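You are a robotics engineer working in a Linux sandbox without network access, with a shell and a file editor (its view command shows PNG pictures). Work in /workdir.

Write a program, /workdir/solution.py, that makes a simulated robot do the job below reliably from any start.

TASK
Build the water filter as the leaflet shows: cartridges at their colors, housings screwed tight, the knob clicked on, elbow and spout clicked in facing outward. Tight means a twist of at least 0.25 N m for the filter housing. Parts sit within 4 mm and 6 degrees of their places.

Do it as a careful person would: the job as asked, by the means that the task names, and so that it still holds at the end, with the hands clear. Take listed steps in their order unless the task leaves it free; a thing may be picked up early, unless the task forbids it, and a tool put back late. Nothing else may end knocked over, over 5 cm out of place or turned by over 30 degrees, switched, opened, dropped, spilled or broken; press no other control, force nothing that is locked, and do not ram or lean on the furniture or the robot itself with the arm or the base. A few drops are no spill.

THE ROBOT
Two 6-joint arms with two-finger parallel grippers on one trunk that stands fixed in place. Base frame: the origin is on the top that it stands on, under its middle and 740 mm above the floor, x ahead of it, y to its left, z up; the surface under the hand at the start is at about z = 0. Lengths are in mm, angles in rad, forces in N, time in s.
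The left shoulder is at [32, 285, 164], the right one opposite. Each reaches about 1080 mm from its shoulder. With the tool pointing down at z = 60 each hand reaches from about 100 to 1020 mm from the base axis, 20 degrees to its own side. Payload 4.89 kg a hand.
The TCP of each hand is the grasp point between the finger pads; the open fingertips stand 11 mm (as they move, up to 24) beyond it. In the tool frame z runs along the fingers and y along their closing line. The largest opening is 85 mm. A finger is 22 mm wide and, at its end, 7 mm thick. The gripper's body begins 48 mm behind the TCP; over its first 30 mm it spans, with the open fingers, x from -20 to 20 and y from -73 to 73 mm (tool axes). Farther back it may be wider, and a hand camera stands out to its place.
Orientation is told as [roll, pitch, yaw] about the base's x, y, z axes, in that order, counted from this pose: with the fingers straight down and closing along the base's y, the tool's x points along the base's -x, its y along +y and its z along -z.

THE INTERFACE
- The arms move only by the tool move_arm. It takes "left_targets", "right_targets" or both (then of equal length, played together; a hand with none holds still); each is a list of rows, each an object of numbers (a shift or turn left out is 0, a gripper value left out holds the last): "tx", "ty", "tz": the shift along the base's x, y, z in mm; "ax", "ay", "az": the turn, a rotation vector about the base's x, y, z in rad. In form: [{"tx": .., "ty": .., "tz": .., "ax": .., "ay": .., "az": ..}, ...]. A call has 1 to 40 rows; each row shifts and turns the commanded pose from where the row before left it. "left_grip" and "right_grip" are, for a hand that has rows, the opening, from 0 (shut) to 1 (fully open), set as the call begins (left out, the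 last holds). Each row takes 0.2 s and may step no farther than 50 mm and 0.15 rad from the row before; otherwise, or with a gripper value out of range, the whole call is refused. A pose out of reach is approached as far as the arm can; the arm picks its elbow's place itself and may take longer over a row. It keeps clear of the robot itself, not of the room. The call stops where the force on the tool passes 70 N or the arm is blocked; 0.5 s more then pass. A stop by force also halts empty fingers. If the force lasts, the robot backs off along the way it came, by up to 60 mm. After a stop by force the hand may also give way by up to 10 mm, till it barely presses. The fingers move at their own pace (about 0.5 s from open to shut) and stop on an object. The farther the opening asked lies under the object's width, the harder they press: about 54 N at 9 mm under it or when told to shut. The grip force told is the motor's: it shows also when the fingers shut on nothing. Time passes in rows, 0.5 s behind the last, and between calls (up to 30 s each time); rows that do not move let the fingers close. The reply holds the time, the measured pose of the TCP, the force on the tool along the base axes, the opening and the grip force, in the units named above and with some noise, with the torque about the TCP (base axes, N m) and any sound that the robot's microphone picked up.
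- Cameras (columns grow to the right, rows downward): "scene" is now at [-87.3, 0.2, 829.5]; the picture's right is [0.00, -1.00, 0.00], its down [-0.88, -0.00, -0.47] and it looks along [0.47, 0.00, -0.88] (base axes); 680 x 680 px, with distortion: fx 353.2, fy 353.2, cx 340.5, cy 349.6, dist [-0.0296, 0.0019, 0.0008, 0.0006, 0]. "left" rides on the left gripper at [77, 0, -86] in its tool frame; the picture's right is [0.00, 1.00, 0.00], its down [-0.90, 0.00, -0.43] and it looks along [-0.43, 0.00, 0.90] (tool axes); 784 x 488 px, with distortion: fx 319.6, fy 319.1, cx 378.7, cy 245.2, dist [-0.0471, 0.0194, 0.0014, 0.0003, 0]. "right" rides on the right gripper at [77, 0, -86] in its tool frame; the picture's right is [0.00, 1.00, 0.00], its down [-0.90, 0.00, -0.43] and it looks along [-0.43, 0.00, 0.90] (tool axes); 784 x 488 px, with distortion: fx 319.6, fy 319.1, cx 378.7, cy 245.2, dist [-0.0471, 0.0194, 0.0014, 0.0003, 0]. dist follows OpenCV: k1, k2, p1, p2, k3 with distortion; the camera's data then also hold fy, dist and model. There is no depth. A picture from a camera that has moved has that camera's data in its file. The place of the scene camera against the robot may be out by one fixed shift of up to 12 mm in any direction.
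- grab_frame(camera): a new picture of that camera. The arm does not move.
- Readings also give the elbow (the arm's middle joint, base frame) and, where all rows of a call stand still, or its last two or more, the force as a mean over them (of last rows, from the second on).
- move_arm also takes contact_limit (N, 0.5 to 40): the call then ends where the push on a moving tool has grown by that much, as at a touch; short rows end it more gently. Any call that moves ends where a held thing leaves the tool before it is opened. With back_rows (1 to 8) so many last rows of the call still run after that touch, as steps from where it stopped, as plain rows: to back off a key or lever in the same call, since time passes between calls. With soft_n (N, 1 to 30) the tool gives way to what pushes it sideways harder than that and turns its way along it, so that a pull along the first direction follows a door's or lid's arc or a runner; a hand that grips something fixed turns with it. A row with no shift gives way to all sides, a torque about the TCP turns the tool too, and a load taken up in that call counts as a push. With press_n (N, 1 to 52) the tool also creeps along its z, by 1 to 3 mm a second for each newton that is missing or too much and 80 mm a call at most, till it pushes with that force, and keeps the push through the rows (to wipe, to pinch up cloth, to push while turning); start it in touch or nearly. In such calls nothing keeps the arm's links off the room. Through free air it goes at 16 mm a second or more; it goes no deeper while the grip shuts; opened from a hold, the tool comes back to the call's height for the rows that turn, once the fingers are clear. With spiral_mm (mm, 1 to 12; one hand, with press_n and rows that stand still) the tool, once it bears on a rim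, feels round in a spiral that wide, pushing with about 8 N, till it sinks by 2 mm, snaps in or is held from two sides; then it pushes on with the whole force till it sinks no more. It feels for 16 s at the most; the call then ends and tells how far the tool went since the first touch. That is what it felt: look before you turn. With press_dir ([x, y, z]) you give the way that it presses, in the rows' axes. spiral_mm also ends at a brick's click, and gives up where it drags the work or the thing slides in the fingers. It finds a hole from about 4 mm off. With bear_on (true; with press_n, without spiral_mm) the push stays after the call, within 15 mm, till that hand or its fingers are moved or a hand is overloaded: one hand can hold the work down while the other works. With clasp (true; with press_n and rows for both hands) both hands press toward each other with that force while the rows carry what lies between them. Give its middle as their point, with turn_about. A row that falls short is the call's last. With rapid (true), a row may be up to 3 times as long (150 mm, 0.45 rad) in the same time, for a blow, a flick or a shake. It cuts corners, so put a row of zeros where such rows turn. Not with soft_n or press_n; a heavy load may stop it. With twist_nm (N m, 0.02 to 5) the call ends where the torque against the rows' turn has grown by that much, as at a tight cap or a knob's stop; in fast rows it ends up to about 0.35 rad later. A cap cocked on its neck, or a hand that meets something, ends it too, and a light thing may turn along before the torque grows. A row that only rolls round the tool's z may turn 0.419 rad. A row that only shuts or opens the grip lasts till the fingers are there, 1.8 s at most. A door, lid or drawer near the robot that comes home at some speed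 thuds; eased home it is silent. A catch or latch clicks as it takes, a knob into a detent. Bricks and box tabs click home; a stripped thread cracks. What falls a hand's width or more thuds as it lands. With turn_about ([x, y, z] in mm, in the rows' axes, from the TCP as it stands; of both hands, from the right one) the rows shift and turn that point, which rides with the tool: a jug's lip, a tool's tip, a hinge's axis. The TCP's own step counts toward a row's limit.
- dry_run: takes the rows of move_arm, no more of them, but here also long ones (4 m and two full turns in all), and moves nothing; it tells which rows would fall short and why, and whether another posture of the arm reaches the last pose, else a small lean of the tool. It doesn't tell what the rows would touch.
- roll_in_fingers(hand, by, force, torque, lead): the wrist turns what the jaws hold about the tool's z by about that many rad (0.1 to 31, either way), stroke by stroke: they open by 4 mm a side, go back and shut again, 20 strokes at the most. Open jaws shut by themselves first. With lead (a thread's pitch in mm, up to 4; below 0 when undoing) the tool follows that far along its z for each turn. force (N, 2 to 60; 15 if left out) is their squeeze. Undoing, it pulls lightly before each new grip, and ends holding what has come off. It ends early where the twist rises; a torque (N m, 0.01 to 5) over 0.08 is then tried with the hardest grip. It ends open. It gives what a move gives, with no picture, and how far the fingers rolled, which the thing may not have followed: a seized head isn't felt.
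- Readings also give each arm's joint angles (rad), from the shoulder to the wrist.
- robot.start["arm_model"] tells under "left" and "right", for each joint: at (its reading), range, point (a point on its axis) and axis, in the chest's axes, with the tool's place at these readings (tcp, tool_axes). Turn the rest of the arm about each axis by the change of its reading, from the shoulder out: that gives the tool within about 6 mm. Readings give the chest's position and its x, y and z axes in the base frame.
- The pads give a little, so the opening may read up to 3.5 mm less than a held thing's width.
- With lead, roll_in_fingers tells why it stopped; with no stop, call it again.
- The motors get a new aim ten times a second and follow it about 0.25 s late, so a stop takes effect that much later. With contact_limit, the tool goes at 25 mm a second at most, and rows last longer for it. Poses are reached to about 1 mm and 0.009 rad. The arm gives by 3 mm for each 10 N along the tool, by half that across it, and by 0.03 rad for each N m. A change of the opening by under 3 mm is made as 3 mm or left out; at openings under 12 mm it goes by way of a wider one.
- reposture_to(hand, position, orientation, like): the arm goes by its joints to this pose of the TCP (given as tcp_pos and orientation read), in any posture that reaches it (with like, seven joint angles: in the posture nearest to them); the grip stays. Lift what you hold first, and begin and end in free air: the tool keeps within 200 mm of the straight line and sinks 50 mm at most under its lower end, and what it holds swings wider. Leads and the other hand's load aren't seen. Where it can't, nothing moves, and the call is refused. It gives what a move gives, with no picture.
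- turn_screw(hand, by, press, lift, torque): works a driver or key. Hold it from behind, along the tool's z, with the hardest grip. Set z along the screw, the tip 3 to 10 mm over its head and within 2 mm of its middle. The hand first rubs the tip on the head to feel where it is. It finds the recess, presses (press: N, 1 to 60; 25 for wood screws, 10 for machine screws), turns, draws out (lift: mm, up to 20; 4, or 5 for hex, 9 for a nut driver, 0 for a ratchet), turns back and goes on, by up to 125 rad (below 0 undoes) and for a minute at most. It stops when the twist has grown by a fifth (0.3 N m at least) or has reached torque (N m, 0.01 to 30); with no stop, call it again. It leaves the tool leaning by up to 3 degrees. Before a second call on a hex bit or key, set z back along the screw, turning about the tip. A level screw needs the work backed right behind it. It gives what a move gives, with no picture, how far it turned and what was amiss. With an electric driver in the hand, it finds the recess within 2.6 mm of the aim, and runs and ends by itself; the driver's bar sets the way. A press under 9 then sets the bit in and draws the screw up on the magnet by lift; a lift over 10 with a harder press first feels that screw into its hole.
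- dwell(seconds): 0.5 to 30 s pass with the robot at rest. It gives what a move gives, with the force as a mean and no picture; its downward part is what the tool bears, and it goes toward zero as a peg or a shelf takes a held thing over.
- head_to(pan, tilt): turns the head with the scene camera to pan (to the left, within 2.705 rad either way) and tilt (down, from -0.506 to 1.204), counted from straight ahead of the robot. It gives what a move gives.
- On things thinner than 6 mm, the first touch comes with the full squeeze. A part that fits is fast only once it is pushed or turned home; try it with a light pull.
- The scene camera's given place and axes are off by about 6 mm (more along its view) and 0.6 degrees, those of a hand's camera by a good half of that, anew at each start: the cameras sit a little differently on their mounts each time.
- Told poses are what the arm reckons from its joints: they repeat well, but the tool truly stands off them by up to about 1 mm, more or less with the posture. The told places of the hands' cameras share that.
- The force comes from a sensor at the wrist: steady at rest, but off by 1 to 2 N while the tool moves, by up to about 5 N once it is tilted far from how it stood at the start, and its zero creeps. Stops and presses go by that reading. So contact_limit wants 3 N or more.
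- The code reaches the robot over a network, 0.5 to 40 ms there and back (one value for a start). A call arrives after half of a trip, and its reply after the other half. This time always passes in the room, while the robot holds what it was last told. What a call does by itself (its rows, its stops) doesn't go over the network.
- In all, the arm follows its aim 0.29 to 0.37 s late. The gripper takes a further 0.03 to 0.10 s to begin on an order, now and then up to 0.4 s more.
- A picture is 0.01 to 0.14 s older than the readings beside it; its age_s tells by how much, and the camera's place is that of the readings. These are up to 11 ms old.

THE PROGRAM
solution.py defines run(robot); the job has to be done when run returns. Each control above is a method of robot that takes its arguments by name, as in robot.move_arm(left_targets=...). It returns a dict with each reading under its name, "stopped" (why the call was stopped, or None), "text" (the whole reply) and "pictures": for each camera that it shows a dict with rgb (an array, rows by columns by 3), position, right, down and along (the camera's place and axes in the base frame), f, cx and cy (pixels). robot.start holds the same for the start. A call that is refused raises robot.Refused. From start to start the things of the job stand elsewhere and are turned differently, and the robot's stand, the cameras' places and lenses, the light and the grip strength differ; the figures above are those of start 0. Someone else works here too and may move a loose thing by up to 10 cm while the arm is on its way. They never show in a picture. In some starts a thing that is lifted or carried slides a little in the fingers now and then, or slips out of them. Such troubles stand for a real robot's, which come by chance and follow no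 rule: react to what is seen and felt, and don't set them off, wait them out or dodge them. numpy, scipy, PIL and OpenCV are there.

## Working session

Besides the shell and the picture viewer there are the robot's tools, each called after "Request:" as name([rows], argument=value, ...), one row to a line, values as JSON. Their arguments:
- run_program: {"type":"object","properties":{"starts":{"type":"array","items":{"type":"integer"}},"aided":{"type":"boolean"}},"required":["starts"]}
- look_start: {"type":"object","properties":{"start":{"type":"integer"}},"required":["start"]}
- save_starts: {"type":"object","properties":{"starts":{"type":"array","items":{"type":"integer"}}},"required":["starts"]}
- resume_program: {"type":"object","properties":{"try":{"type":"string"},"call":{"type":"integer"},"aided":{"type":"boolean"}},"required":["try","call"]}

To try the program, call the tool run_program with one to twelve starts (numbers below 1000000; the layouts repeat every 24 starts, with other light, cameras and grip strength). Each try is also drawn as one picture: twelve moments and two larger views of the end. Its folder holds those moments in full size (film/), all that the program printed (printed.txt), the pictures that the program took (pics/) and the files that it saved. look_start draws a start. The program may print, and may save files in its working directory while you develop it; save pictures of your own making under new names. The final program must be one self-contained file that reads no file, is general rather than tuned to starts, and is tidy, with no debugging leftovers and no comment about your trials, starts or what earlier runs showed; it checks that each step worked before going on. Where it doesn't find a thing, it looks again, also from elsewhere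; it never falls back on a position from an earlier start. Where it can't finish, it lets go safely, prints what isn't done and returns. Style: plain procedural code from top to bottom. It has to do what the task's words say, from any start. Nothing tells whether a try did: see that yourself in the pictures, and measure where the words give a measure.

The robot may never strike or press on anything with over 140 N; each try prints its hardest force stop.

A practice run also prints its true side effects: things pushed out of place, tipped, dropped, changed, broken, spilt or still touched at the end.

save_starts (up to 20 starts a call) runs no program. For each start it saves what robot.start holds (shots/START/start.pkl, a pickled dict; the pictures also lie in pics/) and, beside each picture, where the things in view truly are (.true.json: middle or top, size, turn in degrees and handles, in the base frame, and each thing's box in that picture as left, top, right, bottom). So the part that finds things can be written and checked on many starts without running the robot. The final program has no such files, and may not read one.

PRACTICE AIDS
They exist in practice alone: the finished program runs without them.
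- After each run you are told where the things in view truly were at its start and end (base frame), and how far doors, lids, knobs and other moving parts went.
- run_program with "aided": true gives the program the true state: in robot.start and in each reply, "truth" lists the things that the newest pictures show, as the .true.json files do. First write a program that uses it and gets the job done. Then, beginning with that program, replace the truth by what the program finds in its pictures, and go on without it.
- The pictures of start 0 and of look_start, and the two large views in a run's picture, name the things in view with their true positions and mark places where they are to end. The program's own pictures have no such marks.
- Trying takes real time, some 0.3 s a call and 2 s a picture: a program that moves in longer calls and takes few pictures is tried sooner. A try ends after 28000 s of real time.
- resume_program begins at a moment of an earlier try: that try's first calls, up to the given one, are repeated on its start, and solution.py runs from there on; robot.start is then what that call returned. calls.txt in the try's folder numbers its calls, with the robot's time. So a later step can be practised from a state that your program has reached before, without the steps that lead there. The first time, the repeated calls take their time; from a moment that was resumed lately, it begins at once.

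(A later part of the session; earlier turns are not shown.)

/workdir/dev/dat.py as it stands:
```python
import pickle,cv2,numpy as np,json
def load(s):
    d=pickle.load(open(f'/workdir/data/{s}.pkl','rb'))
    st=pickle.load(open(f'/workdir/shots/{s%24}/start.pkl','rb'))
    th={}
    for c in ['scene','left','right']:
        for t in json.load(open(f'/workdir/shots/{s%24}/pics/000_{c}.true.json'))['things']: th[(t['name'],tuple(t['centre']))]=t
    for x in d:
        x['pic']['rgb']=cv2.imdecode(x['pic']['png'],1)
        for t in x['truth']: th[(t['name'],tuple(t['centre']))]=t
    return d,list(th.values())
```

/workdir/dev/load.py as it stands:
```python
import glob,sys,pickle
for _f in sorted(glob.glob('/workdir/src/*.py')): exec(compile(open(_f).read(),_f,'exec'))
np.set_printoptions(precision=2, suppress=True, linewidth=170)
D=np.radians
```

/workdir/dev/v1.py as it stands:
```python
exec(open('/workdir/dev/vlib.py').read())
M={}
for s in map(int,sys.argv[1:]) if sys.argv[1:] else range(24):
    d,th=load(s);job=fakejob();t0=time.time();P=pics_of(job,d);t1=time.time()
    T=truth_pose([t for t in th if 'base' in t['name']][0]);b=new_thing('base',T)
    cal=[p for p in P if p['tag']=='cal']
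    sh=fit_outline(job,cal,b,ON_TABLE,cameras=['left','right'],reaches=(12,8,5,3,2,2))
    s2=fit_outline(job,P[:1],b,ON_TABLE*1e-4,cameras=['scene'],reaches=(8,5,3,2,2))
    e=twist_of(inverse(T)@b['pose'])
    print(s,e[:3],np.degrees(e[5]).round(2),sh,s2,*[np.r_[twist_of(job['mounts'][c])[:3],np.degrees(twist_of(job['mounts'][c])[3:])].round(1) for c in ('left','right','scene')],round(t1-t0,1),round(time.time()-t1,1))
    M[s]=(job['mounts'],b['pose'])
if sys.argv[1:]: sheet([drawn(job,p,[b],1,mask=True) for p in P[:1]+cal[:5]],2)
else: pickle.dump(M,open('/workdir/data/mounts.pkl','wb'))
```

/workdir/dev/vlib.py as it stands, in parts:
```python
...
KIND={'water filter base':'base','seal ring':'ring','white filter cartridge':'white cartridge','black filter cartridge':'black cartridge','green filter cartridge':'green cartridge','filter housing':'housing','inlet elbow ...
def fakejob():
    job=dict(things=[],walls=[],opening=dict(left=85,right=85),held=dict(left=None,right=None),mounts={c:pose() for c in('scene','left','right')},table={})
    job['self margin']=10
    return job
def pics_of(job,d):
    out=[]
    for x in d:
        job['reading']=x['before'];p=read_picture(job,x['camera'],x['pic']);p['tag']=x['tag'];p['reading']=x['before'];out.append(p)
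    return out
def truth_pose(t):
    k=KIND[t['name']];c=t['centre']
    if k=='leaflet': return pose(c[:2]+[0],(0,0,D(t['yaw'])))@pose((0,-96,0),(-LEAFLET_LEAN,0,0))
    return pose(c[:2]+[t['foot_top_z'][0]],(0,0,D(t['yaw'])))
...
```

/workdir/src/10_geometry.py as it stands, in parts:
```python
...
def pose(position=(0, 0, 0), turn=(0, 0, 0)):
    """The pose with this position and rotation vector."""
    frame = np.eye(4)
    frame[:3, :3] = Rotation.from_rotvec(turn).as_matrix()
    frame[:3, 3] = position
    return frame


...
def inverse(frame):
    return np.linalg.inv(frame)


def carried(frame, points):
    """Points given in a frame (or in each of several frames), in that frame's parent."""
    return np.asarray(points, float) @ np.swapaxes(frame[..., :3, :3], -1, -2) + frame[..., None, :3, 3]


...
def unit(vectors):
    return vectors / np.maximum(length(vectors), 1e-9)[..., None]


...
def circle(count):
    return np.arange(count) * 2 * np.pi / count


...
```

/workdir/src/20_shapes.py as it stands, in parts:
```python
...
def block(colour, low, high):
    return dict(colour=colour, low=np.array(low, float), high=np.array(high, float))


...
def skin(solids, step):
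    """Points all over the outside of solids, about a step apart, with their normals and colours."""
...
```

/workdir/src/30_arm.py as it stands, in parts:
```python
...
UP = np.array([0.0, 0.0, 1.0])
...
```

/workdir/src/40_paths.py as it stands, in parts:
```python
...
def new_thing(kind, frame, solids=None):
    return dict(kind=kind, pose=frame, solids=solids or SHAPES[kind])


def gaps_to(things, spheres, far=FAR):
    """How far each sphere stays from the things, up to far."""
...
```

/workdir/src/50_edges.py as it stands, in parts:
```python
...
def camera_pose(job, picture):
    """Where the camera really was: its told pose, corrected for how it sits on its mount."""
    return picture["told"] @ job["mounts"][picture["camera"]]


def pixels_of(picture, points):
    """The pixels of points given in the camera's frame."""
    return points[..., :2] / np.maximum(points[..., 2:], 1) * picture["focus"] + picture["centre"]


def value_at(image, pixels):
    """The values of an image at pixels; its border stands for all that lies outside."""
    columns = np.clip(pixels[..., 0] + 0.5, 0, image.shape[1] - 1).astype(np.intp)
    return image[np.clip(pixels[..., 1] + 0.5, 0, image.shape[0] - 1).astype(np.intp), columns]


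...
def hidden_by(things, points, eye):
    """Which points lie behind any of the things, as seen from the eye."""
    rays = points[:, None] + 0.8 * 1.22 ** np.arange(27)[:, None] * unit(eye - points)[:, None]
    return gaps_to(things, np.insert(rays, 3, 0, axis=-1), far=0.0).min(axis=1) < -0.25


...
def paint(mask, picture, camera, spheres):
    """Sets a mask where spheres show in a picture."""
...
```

View /workdir/view/a.png

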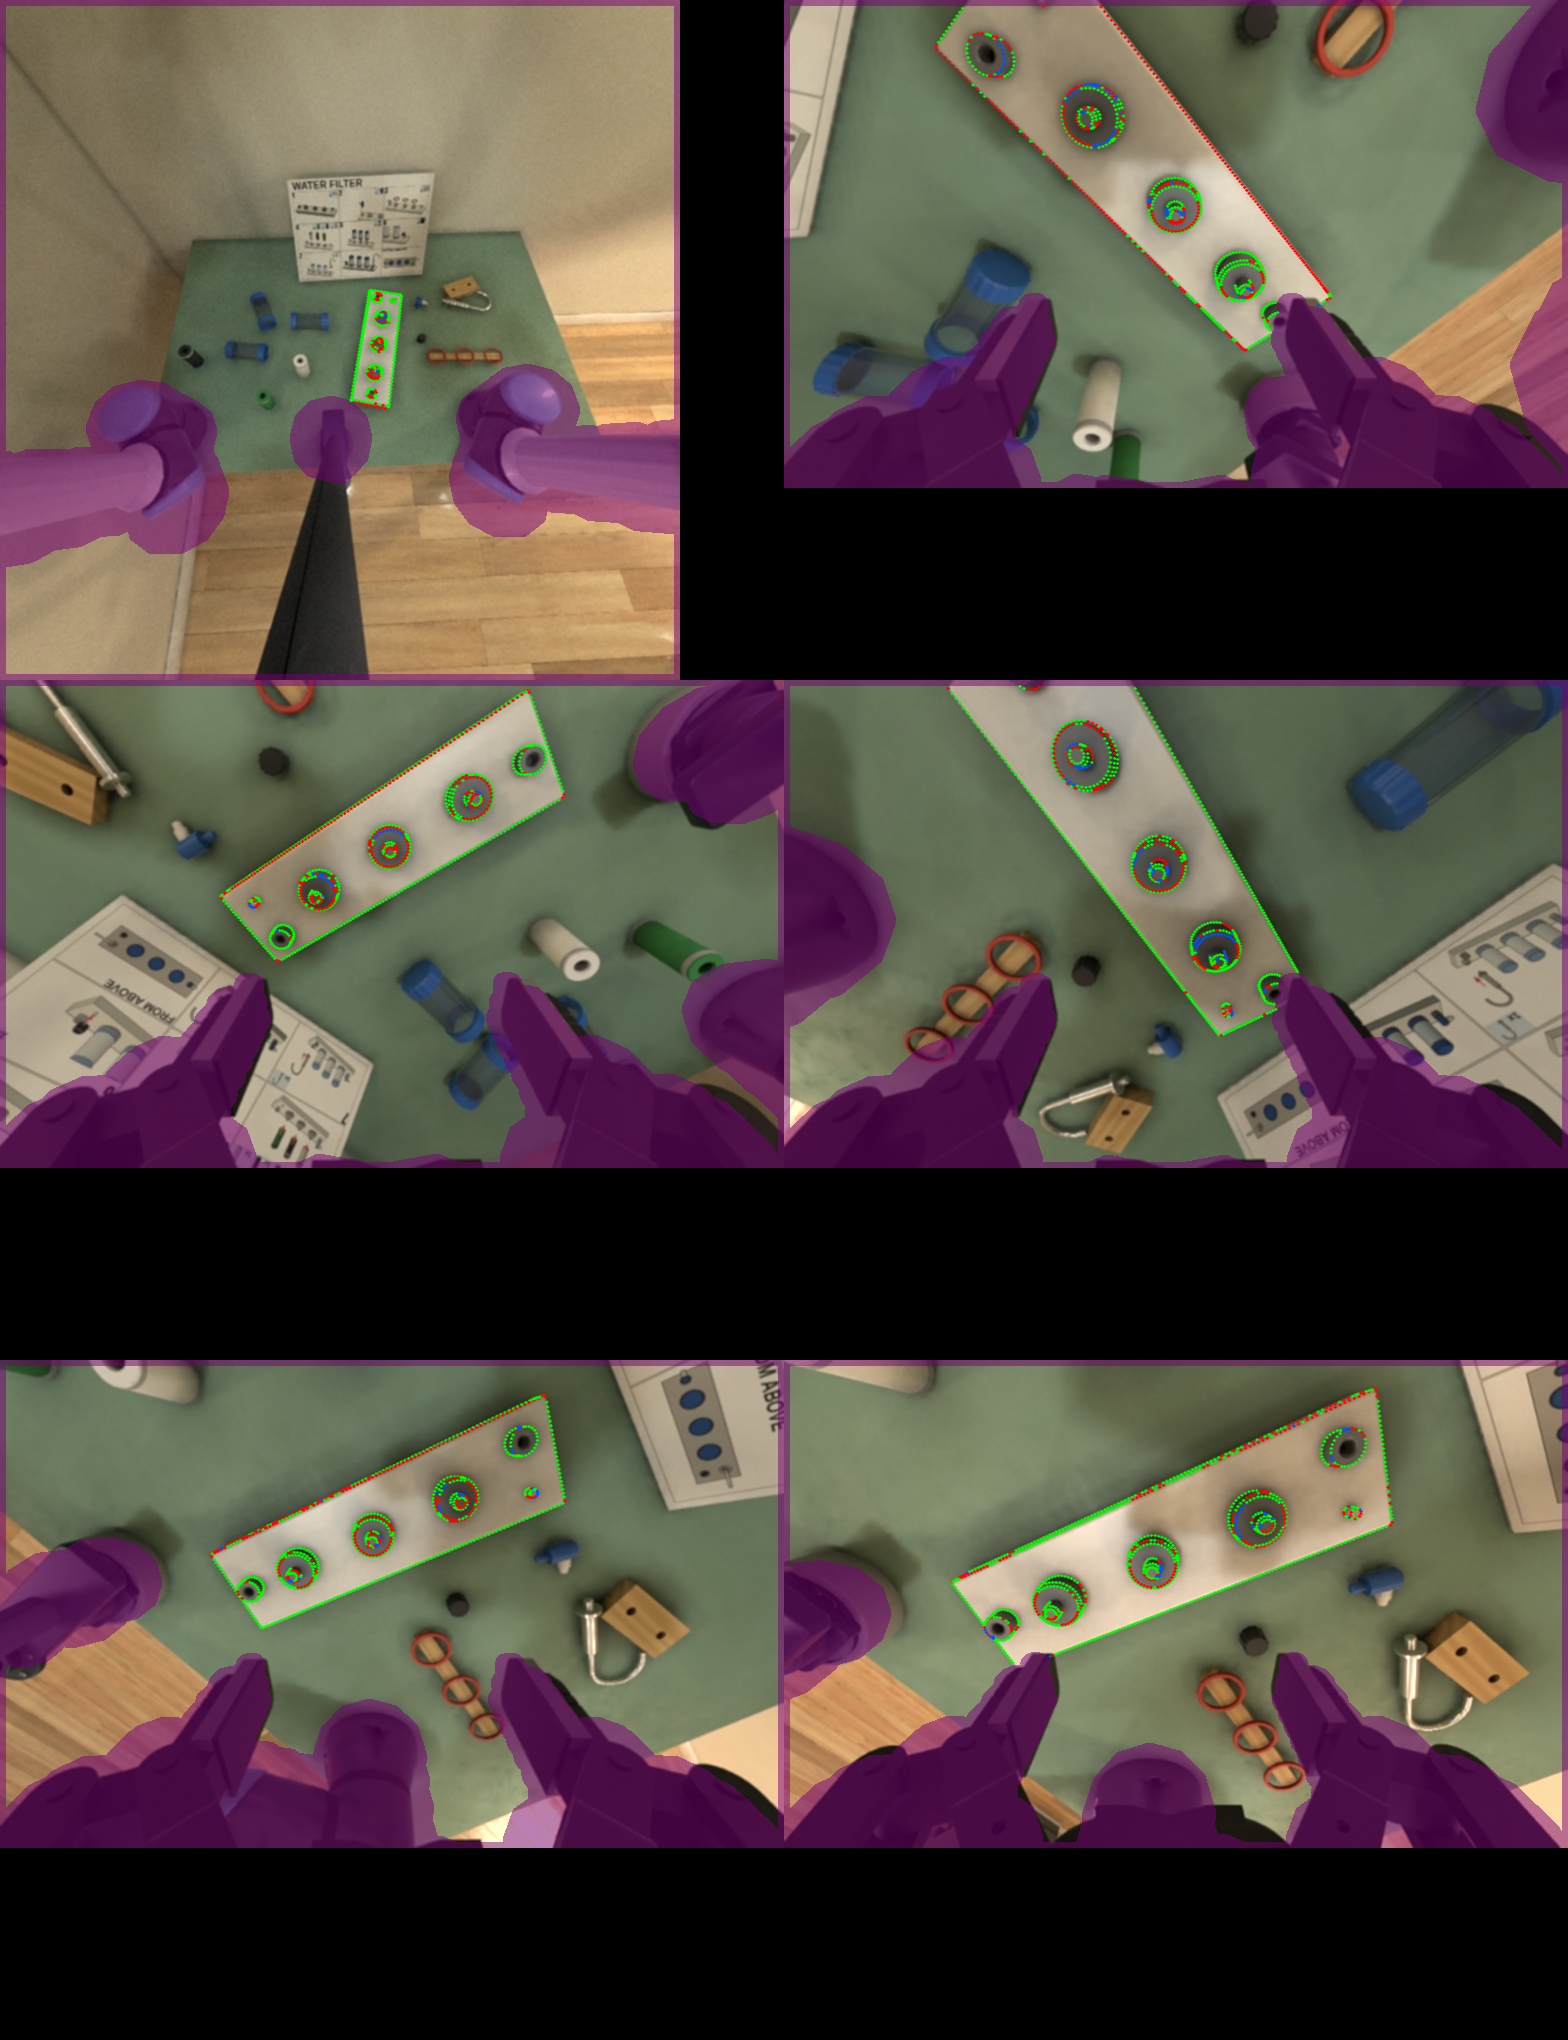

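```bash
cd /workdir && python3 dev/v1.py | cut -c1-210; cat > dev/v2.py <<'EOF'
exec(open('/workdir/dev/vlib.py').read())
M=pickle.load(open('/workdir/data/mounts.pkl','rb'))
rows=[]
for s in range(24):
    d,th=load(s);job=fakejob();job['mounts']=M[s][0];P=pics_of(job,d)
    things=[new_thing(KIND[t['name']],truth_pose(t)) for t in th if t['tilt']==0 or 'leaflet' in t['name']]
    blobs=[new_thing('x',pose(t['centre']),[block('',(-1,-1,-1),(1,1,1))]) for t in th if t['tilt']]
    lying=np.array([t['centre']+[{'filter housing':66,'inlet elbow':28,'filter spout':90}[t['name']]] for t in th if t['tilt']])
    g=np.stack(np.meshgrid(np.arange(100,720,12.),np.arange(-480,480,12.),0),-1).reshape(-1,3)
    g=g[gaps_to(things,np.insert(g,3,0,axis=1))>6]
    for i,p in enumerate(P):
        cam=camera_pose(job,p);cov=np.zeros(p['free'].shape,np.uint8);paint(cov,p,cam,lying);free=p['free']&(cov==0)
        def samples(W,N):
            ok=value_at(free,pixels_of(p,carried(inverse(cam),W)))&(np.sum(unit(cam[:3,3]-W)*N,1)>.35)&(carried(inverse(cam),W)[:,2]>30)
            ok[ok]=~hidden_by(things,W[ok]+.5*N[ok],cam[:3,3])
            return ok,value_at(p['smooth'],pixels_of(p,carried(inverse(cam),W[ok])))
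        ok,c=samples(g+(0,0,.1),np.tile(UP,(len(g),1)))
        rows.append((s,i,'table','table',c,g[ok]))
        for t in things:
            pts,n,col=skin(t['solids'],14 if t['kind'] in('leaflet','base') else 5)
            W=carried(t['pose'],pts);ok,c=samples(W,n@t['pose'][:3,:3].T)
            for k in set(col): rows.append((s,i,t['kind'],k,c[col[ok]==k],W[ok][col[ok]==k]))
pickle.dump(rows,open('/workdir/data/colours.pkl','wb'))
EOF
python3 dev/v2.py
```

```text
0 [-0.07  0.09 -0.  ] -0.26 [0.66 0.73 0.67 0.69 0.72 0.72 0.68 0.7 ] [0.71] [ 0.2 -2.1 -6.1 -0.4  0.2  0.3] [-0.3  1.9 -4.9  0.1 -0.2 -0.3] [ 4.4 -1.9  0.2 -0.   0.6 -0.4] 0.2 1.1
1 [-0.75 -0.88 -0.  ] 0.04 [0.7  0.56 0.74 0.69 0.64 0.69 0.57 0.67] [0.64] [-0.  -0.4 -3.2 -0.4  0.3 -0.1] [ 2.8 -1.5 -1.7 -0.2  0.1 -0.5] [-0.3 -0.1  1.9 -0.  -0.1 -0.3] 0.2 1.1
2 [-0.14 -0.01  0.  ] -0.19 [0.71 0.61 0.73 0.7  0.66 0.63 0.56 0.67] [0.7] [-2.5  1.3  0.5  0.4  0.   0.4] [-0.1  1.2  2.1 -0.3 -0.1  0.1] [ 3.   0.  10.1 -0.3  0.8  0.1] 0.1 1.1
3 [-0.02  0.2   0.  ] -0.25 [0.72 0.69 0.74 0.69 0.67 0.68 0.64 0.64] [0.75] [ 2.  -0.2  2.  -0.1  0.   0.2] [-2.9  0.3 -3.2  0.  -0.1 -0.3] [ 2.4  0.2  5.6  0.1  0.3 -0. ] 0.1 1.2
4 [ 0.74  0.38 -0.  ] 0.03 [0.7  0.7  0.72 0.72 0.74 0.65 0.7  0.62] [0.73] [ 1.6 -2.3 -9.3 -0.1 -0.   0.5] [  2.4  -5.3 -10.3  -0.   -0.3   0.1] [ 0.  -0.5  9.3 -0.2  0.  -0. ] 0.1 1.1
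5 [-0.2 -0.7 -0. ] -0.04 [0.63 0.69 0.77 0.74 0.69 0.75 0.65 0.71] [0.64] [ 0.1  1.  -0.2 -0.1 -0.3 -0.1] [-0.5  1.5  5.8 -0.2  0.  -0. ] [-0.9 -1.5 -5.   0.3 -0.  -0.4] 0.1 1.1
6 [ 0.76 -0.59 -0.  ] -0.33 [0.62 0.72 0.66 0.69 0.67 0.71 0.56 0.68] [0.73] [-0.3 -4.  -0.7  0.   0.3  0.1] [-0.1  0.9 -2.9 -0.4  0.2  0. ] [-0.3 -0.8  4.7  0.1 -0.   0.8] 0.1 1.1
7 [ 0.15 -0.7  -0.  ] -0.08 [0.57 0.72 0.61 0.7  0.69 0.75 0.77 0.65] [0.75] [ 1.9  0.6 -7.8 -0.1  0.1  0.1] [ 1.9 -1.6 -2.7 -0.   0.4  0.4] [-1.3 -0.8  5.7 -0.   0.1  0.7] 0.1 1.1
8 [-0.    0.24  0.  ] -0.1 [0.74 0.68 0.64 0.73 0.78 0.7  0.79 0.71] [0.67] [ 0.4  1.9  3.6 -0.3  0.3 -0.3] [ 0.7 -1.   5.8 -0.2  0.1  0.3] [ 2.7  1.7  8.4 -0.6  0.4  0.4] 0.1 1.1
9 [-0.49  0.67  0.  ] -0.5 [0.22 0.57 0.61 0.42 0.56 0.63 0.52 0.6 ] [0.63] [ 3.9  1.   1.4  0.1 -0.3  0.1] [ 4.   1.7  0.3 -0.2 -0.   0.7] [  0.4   4.2 -10.1  -0.7   0.5   0.3] 0.1 1.1
10 [ 0.55 -0.13  0.  ] 0.09 [0.64 0.65 0.57 0.65 0.7  0.58 0.69 0.64] [0.68] [-0.3 -0.1 -2.2 -0.3  0.2 -0.2] [ 0.9 -0.4  5.6 -0.1  0.1  0.3] [ 1.2  2.   3.7 -0.5  0.   0.2] 0.1 1.1
11 [ 0.12 -0.79 -0.  ] -0.46 [0.73 0.63 0.68 0.7  0.59 0.6  0.57 0.69] [0.7] [-0.4  0.8 -0.6  0.2  0.3  0.3] [-2.5 -4.4 -3.4 -0.3 -0.1 -0. ] [ 0.9 -0.8  8.2 -0.1  0.2 -0.1] 0.1 1.1
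12 [ 0.61 -0.34 -0.  ] -0.22 [0.67 0.7  0.73 0.75 0.75 0.65 0.72 0.67] [0.7] [-0.9  3.4 -0.9 -0.5 -0.1  0.3] [-1.9 -1.6  4.   0.1  0.   0.2] [-0.7 -0.7  3.1 -0.1  0.1  1. ] 0.1 1.1
13 [-0.2  -0.03  0.  ] -0.06 [0.7  0.64 0.76 0.7  0.68 0.7  0.68 0.7 ] [0.72] [ 1.6 -2.1  5.7 -0.3 -0.3  0. ] [ 2.3 -1.2 -3.9  0.1 -0.  -0. ] [-0.6 -0.3  2.2 -0.  -0.1  0.2] 0.1 1.1
14 [ 0.03 -0.51 -0.  ] -0.58 [0.51 0.71 0.67 0.68 0.59 0.58 0.65 0.6 ] [0.74] [ 1.2  3.4 -2.9 -0.2  0.   0. ] [-1.1  0.9  3.5 -0.2  0.1  0.1] [ 0.6  1.   1.9 -0.3  0.3  0.9] 0.1 1.1
15 [ 0.    0.64 -0.  ] -0.35 [0.62 0.73 0.69 0.73 0.7  0.67 0.7  0.65] [0.36] [ 1.7  4.3  1.4 -0.1 -0.1  0.3] [ 1.1  0.  -1.1 -0.3 -0.1 -0.4] [ 0.4  2.9 -5.7 -0.9 -0.5  0.5] 0.1 1.1
16 [-0.51  0.18 -0.  ] -0.25 [0.62 0.65 0.64 0.71 0.74 0.65 0.7  0.73] [0.39] [-4.6 -6.1 -5.5 -0.2  0.3 -0.1] [ 4.6  0.6 -2.5  0.3 -0.1  0.3] [-1.2 -0.2  5.7 -0.6 -0.3  0.1] 0.1 1.1
17 [0.07 0.09 0.  ] 0.34 [0.6  0.61 0.65 0.63 0.67 0.71 0.62 0.75] [0.74] [-3.3  3.1 -0.2  0.1 -0.2  0.1] [-3.3 -3.9  4.1 -0.   0.1  0.1] [ 1.9  2.4  2.3 -0.1  0.1  0.2] 0.1 1.1
18 [ 0.63 -1.29 -0.  ] 0.21 [0.74 0.73 0.76 0.68 0.69 0.74 0.68 0.73] [0.65] [ 1.3 -3.7  2.3  0.3  0.1 -0.1] [ 4.6  0.   2.5 -0.  -0.2 -0.2] [-0.1 -0.4  7.4 -0.2 -0.3 -0.2] 0.1 1.1
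19 [ 0.36 -0.87  0.  ] -0.07 [0.69 0.68 0.73 0.75 0.74 0.68 0.77 0.67] [0.69] [-1.8  0.3  1.9 -0.2  0.2  0. ] [-0.3 -1.6  0.9 -0.2  0.3  0.3] [-3.5  2.8 -6.6 -0.1 -1.   0.5] 0.1 1.1
20 [ 0.36 -0.28 -0.  ] -0.21 [0.65 0.61 0.65 0.68 0.65 0.68 0.59 0.69] [0.58] [-1.8  5.1 -6.1 -0.1 -0.2  0.2] [ 2.3  2.3  0.1 -0.4  0.1 -0.1] [ 1.8 -0.5  5.9 -0.4  0.5  0.4] 0.1 1.1
21 [-0.48 -0.17  0.  ] -0.0 [0.54 0.63 0.66 0.65 0.74 0.73 0.58 0.64] [0.74] [-0.8  1.5 -5.4  0.   0.1  0.3] [-2.7  1.   4.  -0.   0.   0.5] [ 2.   4.3  3.4 -0.9  0.4  0.1] 0.1 1.1
22 [ 0.65  0.61 -0.  ] 0.5 [0.58 0.72 0.7  0.74 0.75 0.67 0.74 0.63] [0.75] [ 0.2  0.6 -7.5  0.   0.2 -0.4] [ 2.5  2.9 -5.   0.1 -0.1 -0.5] [-0.1 -1.8  3.8 -0.  -0.4 -0.6] 0.1 1.1
23 [ 0.61  0.83 -0.  ] 0.13 [0.66 0.62 0.7  0.6  0.63 0.7  0.51 0.73] [0.67] [-3.3  3.8 -2.5  0.   0.2  0. ] [-2.   3.9  3.7 -0.3  0.  -0.3] [-0.7 -3.4  2.1  0.3 -0.3 -0.4] 0.1 1.1
```

```bash
cd /workdir && cat > dev/v3.py <<'EOF'
import pickle,numpy as np,cv2
np.set_printoptions(precision=2,suppress=True,linewidth=160)
rows=pickle.load(open('/workdir/data/colours.pkl','rb'))
def feat(c):
    l=np.log(c+6);return np.stack([l[:,0]-l[:,1],l[:,2]-l[:,1],l[:,1]],1)
ref={}
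for s,i,k,col,c,W in rows:
    if k=='table' and len(c)>100: ref[s,i]=(np.median(feat(c),0),feat(c),W)
R=np.array([v[0] for v in ref.values()]);print('table abs',R.mean(0),R.std(0),R.min(0),R.max(0))
print([ref[12,i][0] for i in range(15) if (12,i) in ref])
F={}
for s,i,k,col,c,W in rows:
    if (s,i) not in ref or not len(c): continue
    m,ft,Wt=ref[s,i];f=feat(c)-m
    idx=np.random.default_rng(0).permutation(len(f))[:60];f=f[idx];W=W[idx]
    w=np.exp(-((W[:,None,:2]-Wt[::3,:2])**2).sum(-1)/2/60**2)+1e-9
    f[:,2]+=m[2]-(w@ft[::3,2])/w.sum(1)
    F.setdefault((k,col),[]).append(f)
F={k:np.vstack(v) for k,v in F.items()}
im=np.full((700,1400,3),255,np.uint8);rng=np.random.default_rng(1)
cols={'table':(0,160,0),'white':(0,200,200),'grey':(128,128,128),'red':(0,0,255),'black':(0,0,0),'green':(80,255,0),'blue':(255,0,0),'clear':(255,200,0),'wood':(0,120,220),'paper':(200,160,255),'metal':(255,0,255)}
for k,f in F.items():
    print(k,len(f),np.percentile(f,[10,50,90],axis=0).T.ravel())
    for a,b,l in f[rng.permutation(len(f))[:700]]:
        cv2.circle(im,(int(280+a*250),int(330-b*300)),1,cols[k[1]],-1);cv2.circle(im,(int(980+a*250),int(300-l*220)),1,cols[k[1]],-1)
cv2.imwrite('/workdir/view/a.png',im)
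EOF
python3 dev/v3.py
```

```text
table abs [-0.13 -0.23  4.68] [0.04 0.03 0.14] [-0.21 -0.33  4.29] [ 0.01 -0.12  5.04]
[array([-0.2 , -0.21,  4.59], dtype=float32), array([-0.11, -0.29,  4.58], dtype=float32), array([-0.12, -0.27,  4.48], dtype=float32), array([-0.11, -0.26,  4.55], dtype=float32), array([-0.11, -0.26,  4.29], dtype=float32), array([-0.1 , -0.26,  4.36], dtype=float32), array([-0.09, -0.26,  4.48], dtype=float32), array([-0.11, -0.27,  4.48], dtype=float32), array([-0.14, -0.23,  4.48], dtype=float32), array([ 0.01, -0.19,  4.53], dtype=float32), array([-0.13, -0.23,  4.66], dtype=float32), array([-0.13, -0.23,  4.81], dtype=float32), array([-0.13, -0.24,  4.7 ], dtype=float32), array([-0.13, -0.22,  4.69], dtype=float32), array([-0.13, -0.22,  4.79], dtype=float32)]
('table', 'table') 21600 [-0.02  0.    0.18 -0.05  0.    0.1  -0.16  0.01  0.15]
('base', np.str_('grey')) 7727 [ 0.12  0.14  0.17  0.11  0.17  0.19 -0.6  -0.21  0.02]
('base', np.str_('white')) 15301 [0.15 0.17 0.2  0.05 0.11 0.14 0.19 0.41 0.53]
('ring', np.str_('red')) 14422 [ 0.54  0.86  1.04 -0.23 -0.07 -0.   -0.96 -0.58 -0.34]
('white cartridge', np.str_('white')) 9278 [ 0.13  0.16  0.19  0.03  0.09  0.13 -0.28  0.21  0.49]
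('black cartridge', np.str_('black')) 6200 [ 0.07  0.14  0.2   0.02  0.11  0.18 -1.39 -0.99 -0.23]
('green cartridge', np.str_('green')) 6994 [-0.5  -0.45  0.02 -0.45 -0.36  0.02 -0.58 -0.22  0.03]
('knob', np.str_('black')) 5205 [ 0.    0.11  0.19 -0.05  0.06  0.14 -1.44 -0.97 -0.69]
('leaflet', np.str_('paper')) 15976 [ 0.15  0.18  0.2   0.06  0.1   0.13 -0.22  0.21  0.35]
('holder', np.str_('wood')) 9306 [ 0.29  0.35  0.38 -0.33 -0.25 -0.19 -0.59  0.08  0.2 ]
('rest', np.str_('wood')) 9699 [ 0.31  0.37  0.58 -0.28 -0.2  -0.13 -0.67  0.    0.16]
('housing', np.str_('blue')) 4107 [-0.44 -0.31 -0.13  0.4   0.59  0.67 -0.78 -0.31 -0.1 ]
('housing', np.str_('clear')) 3983 [-0.13 -0.04  0.02  0.12  0.2   0.38 -0.57 -0.38 -0.12]
('spout', np.str_('metal')) 249 [-0.02  0.01  0.33 -0.21 -0.05  0.   -0.11  0.01  0.12]
```

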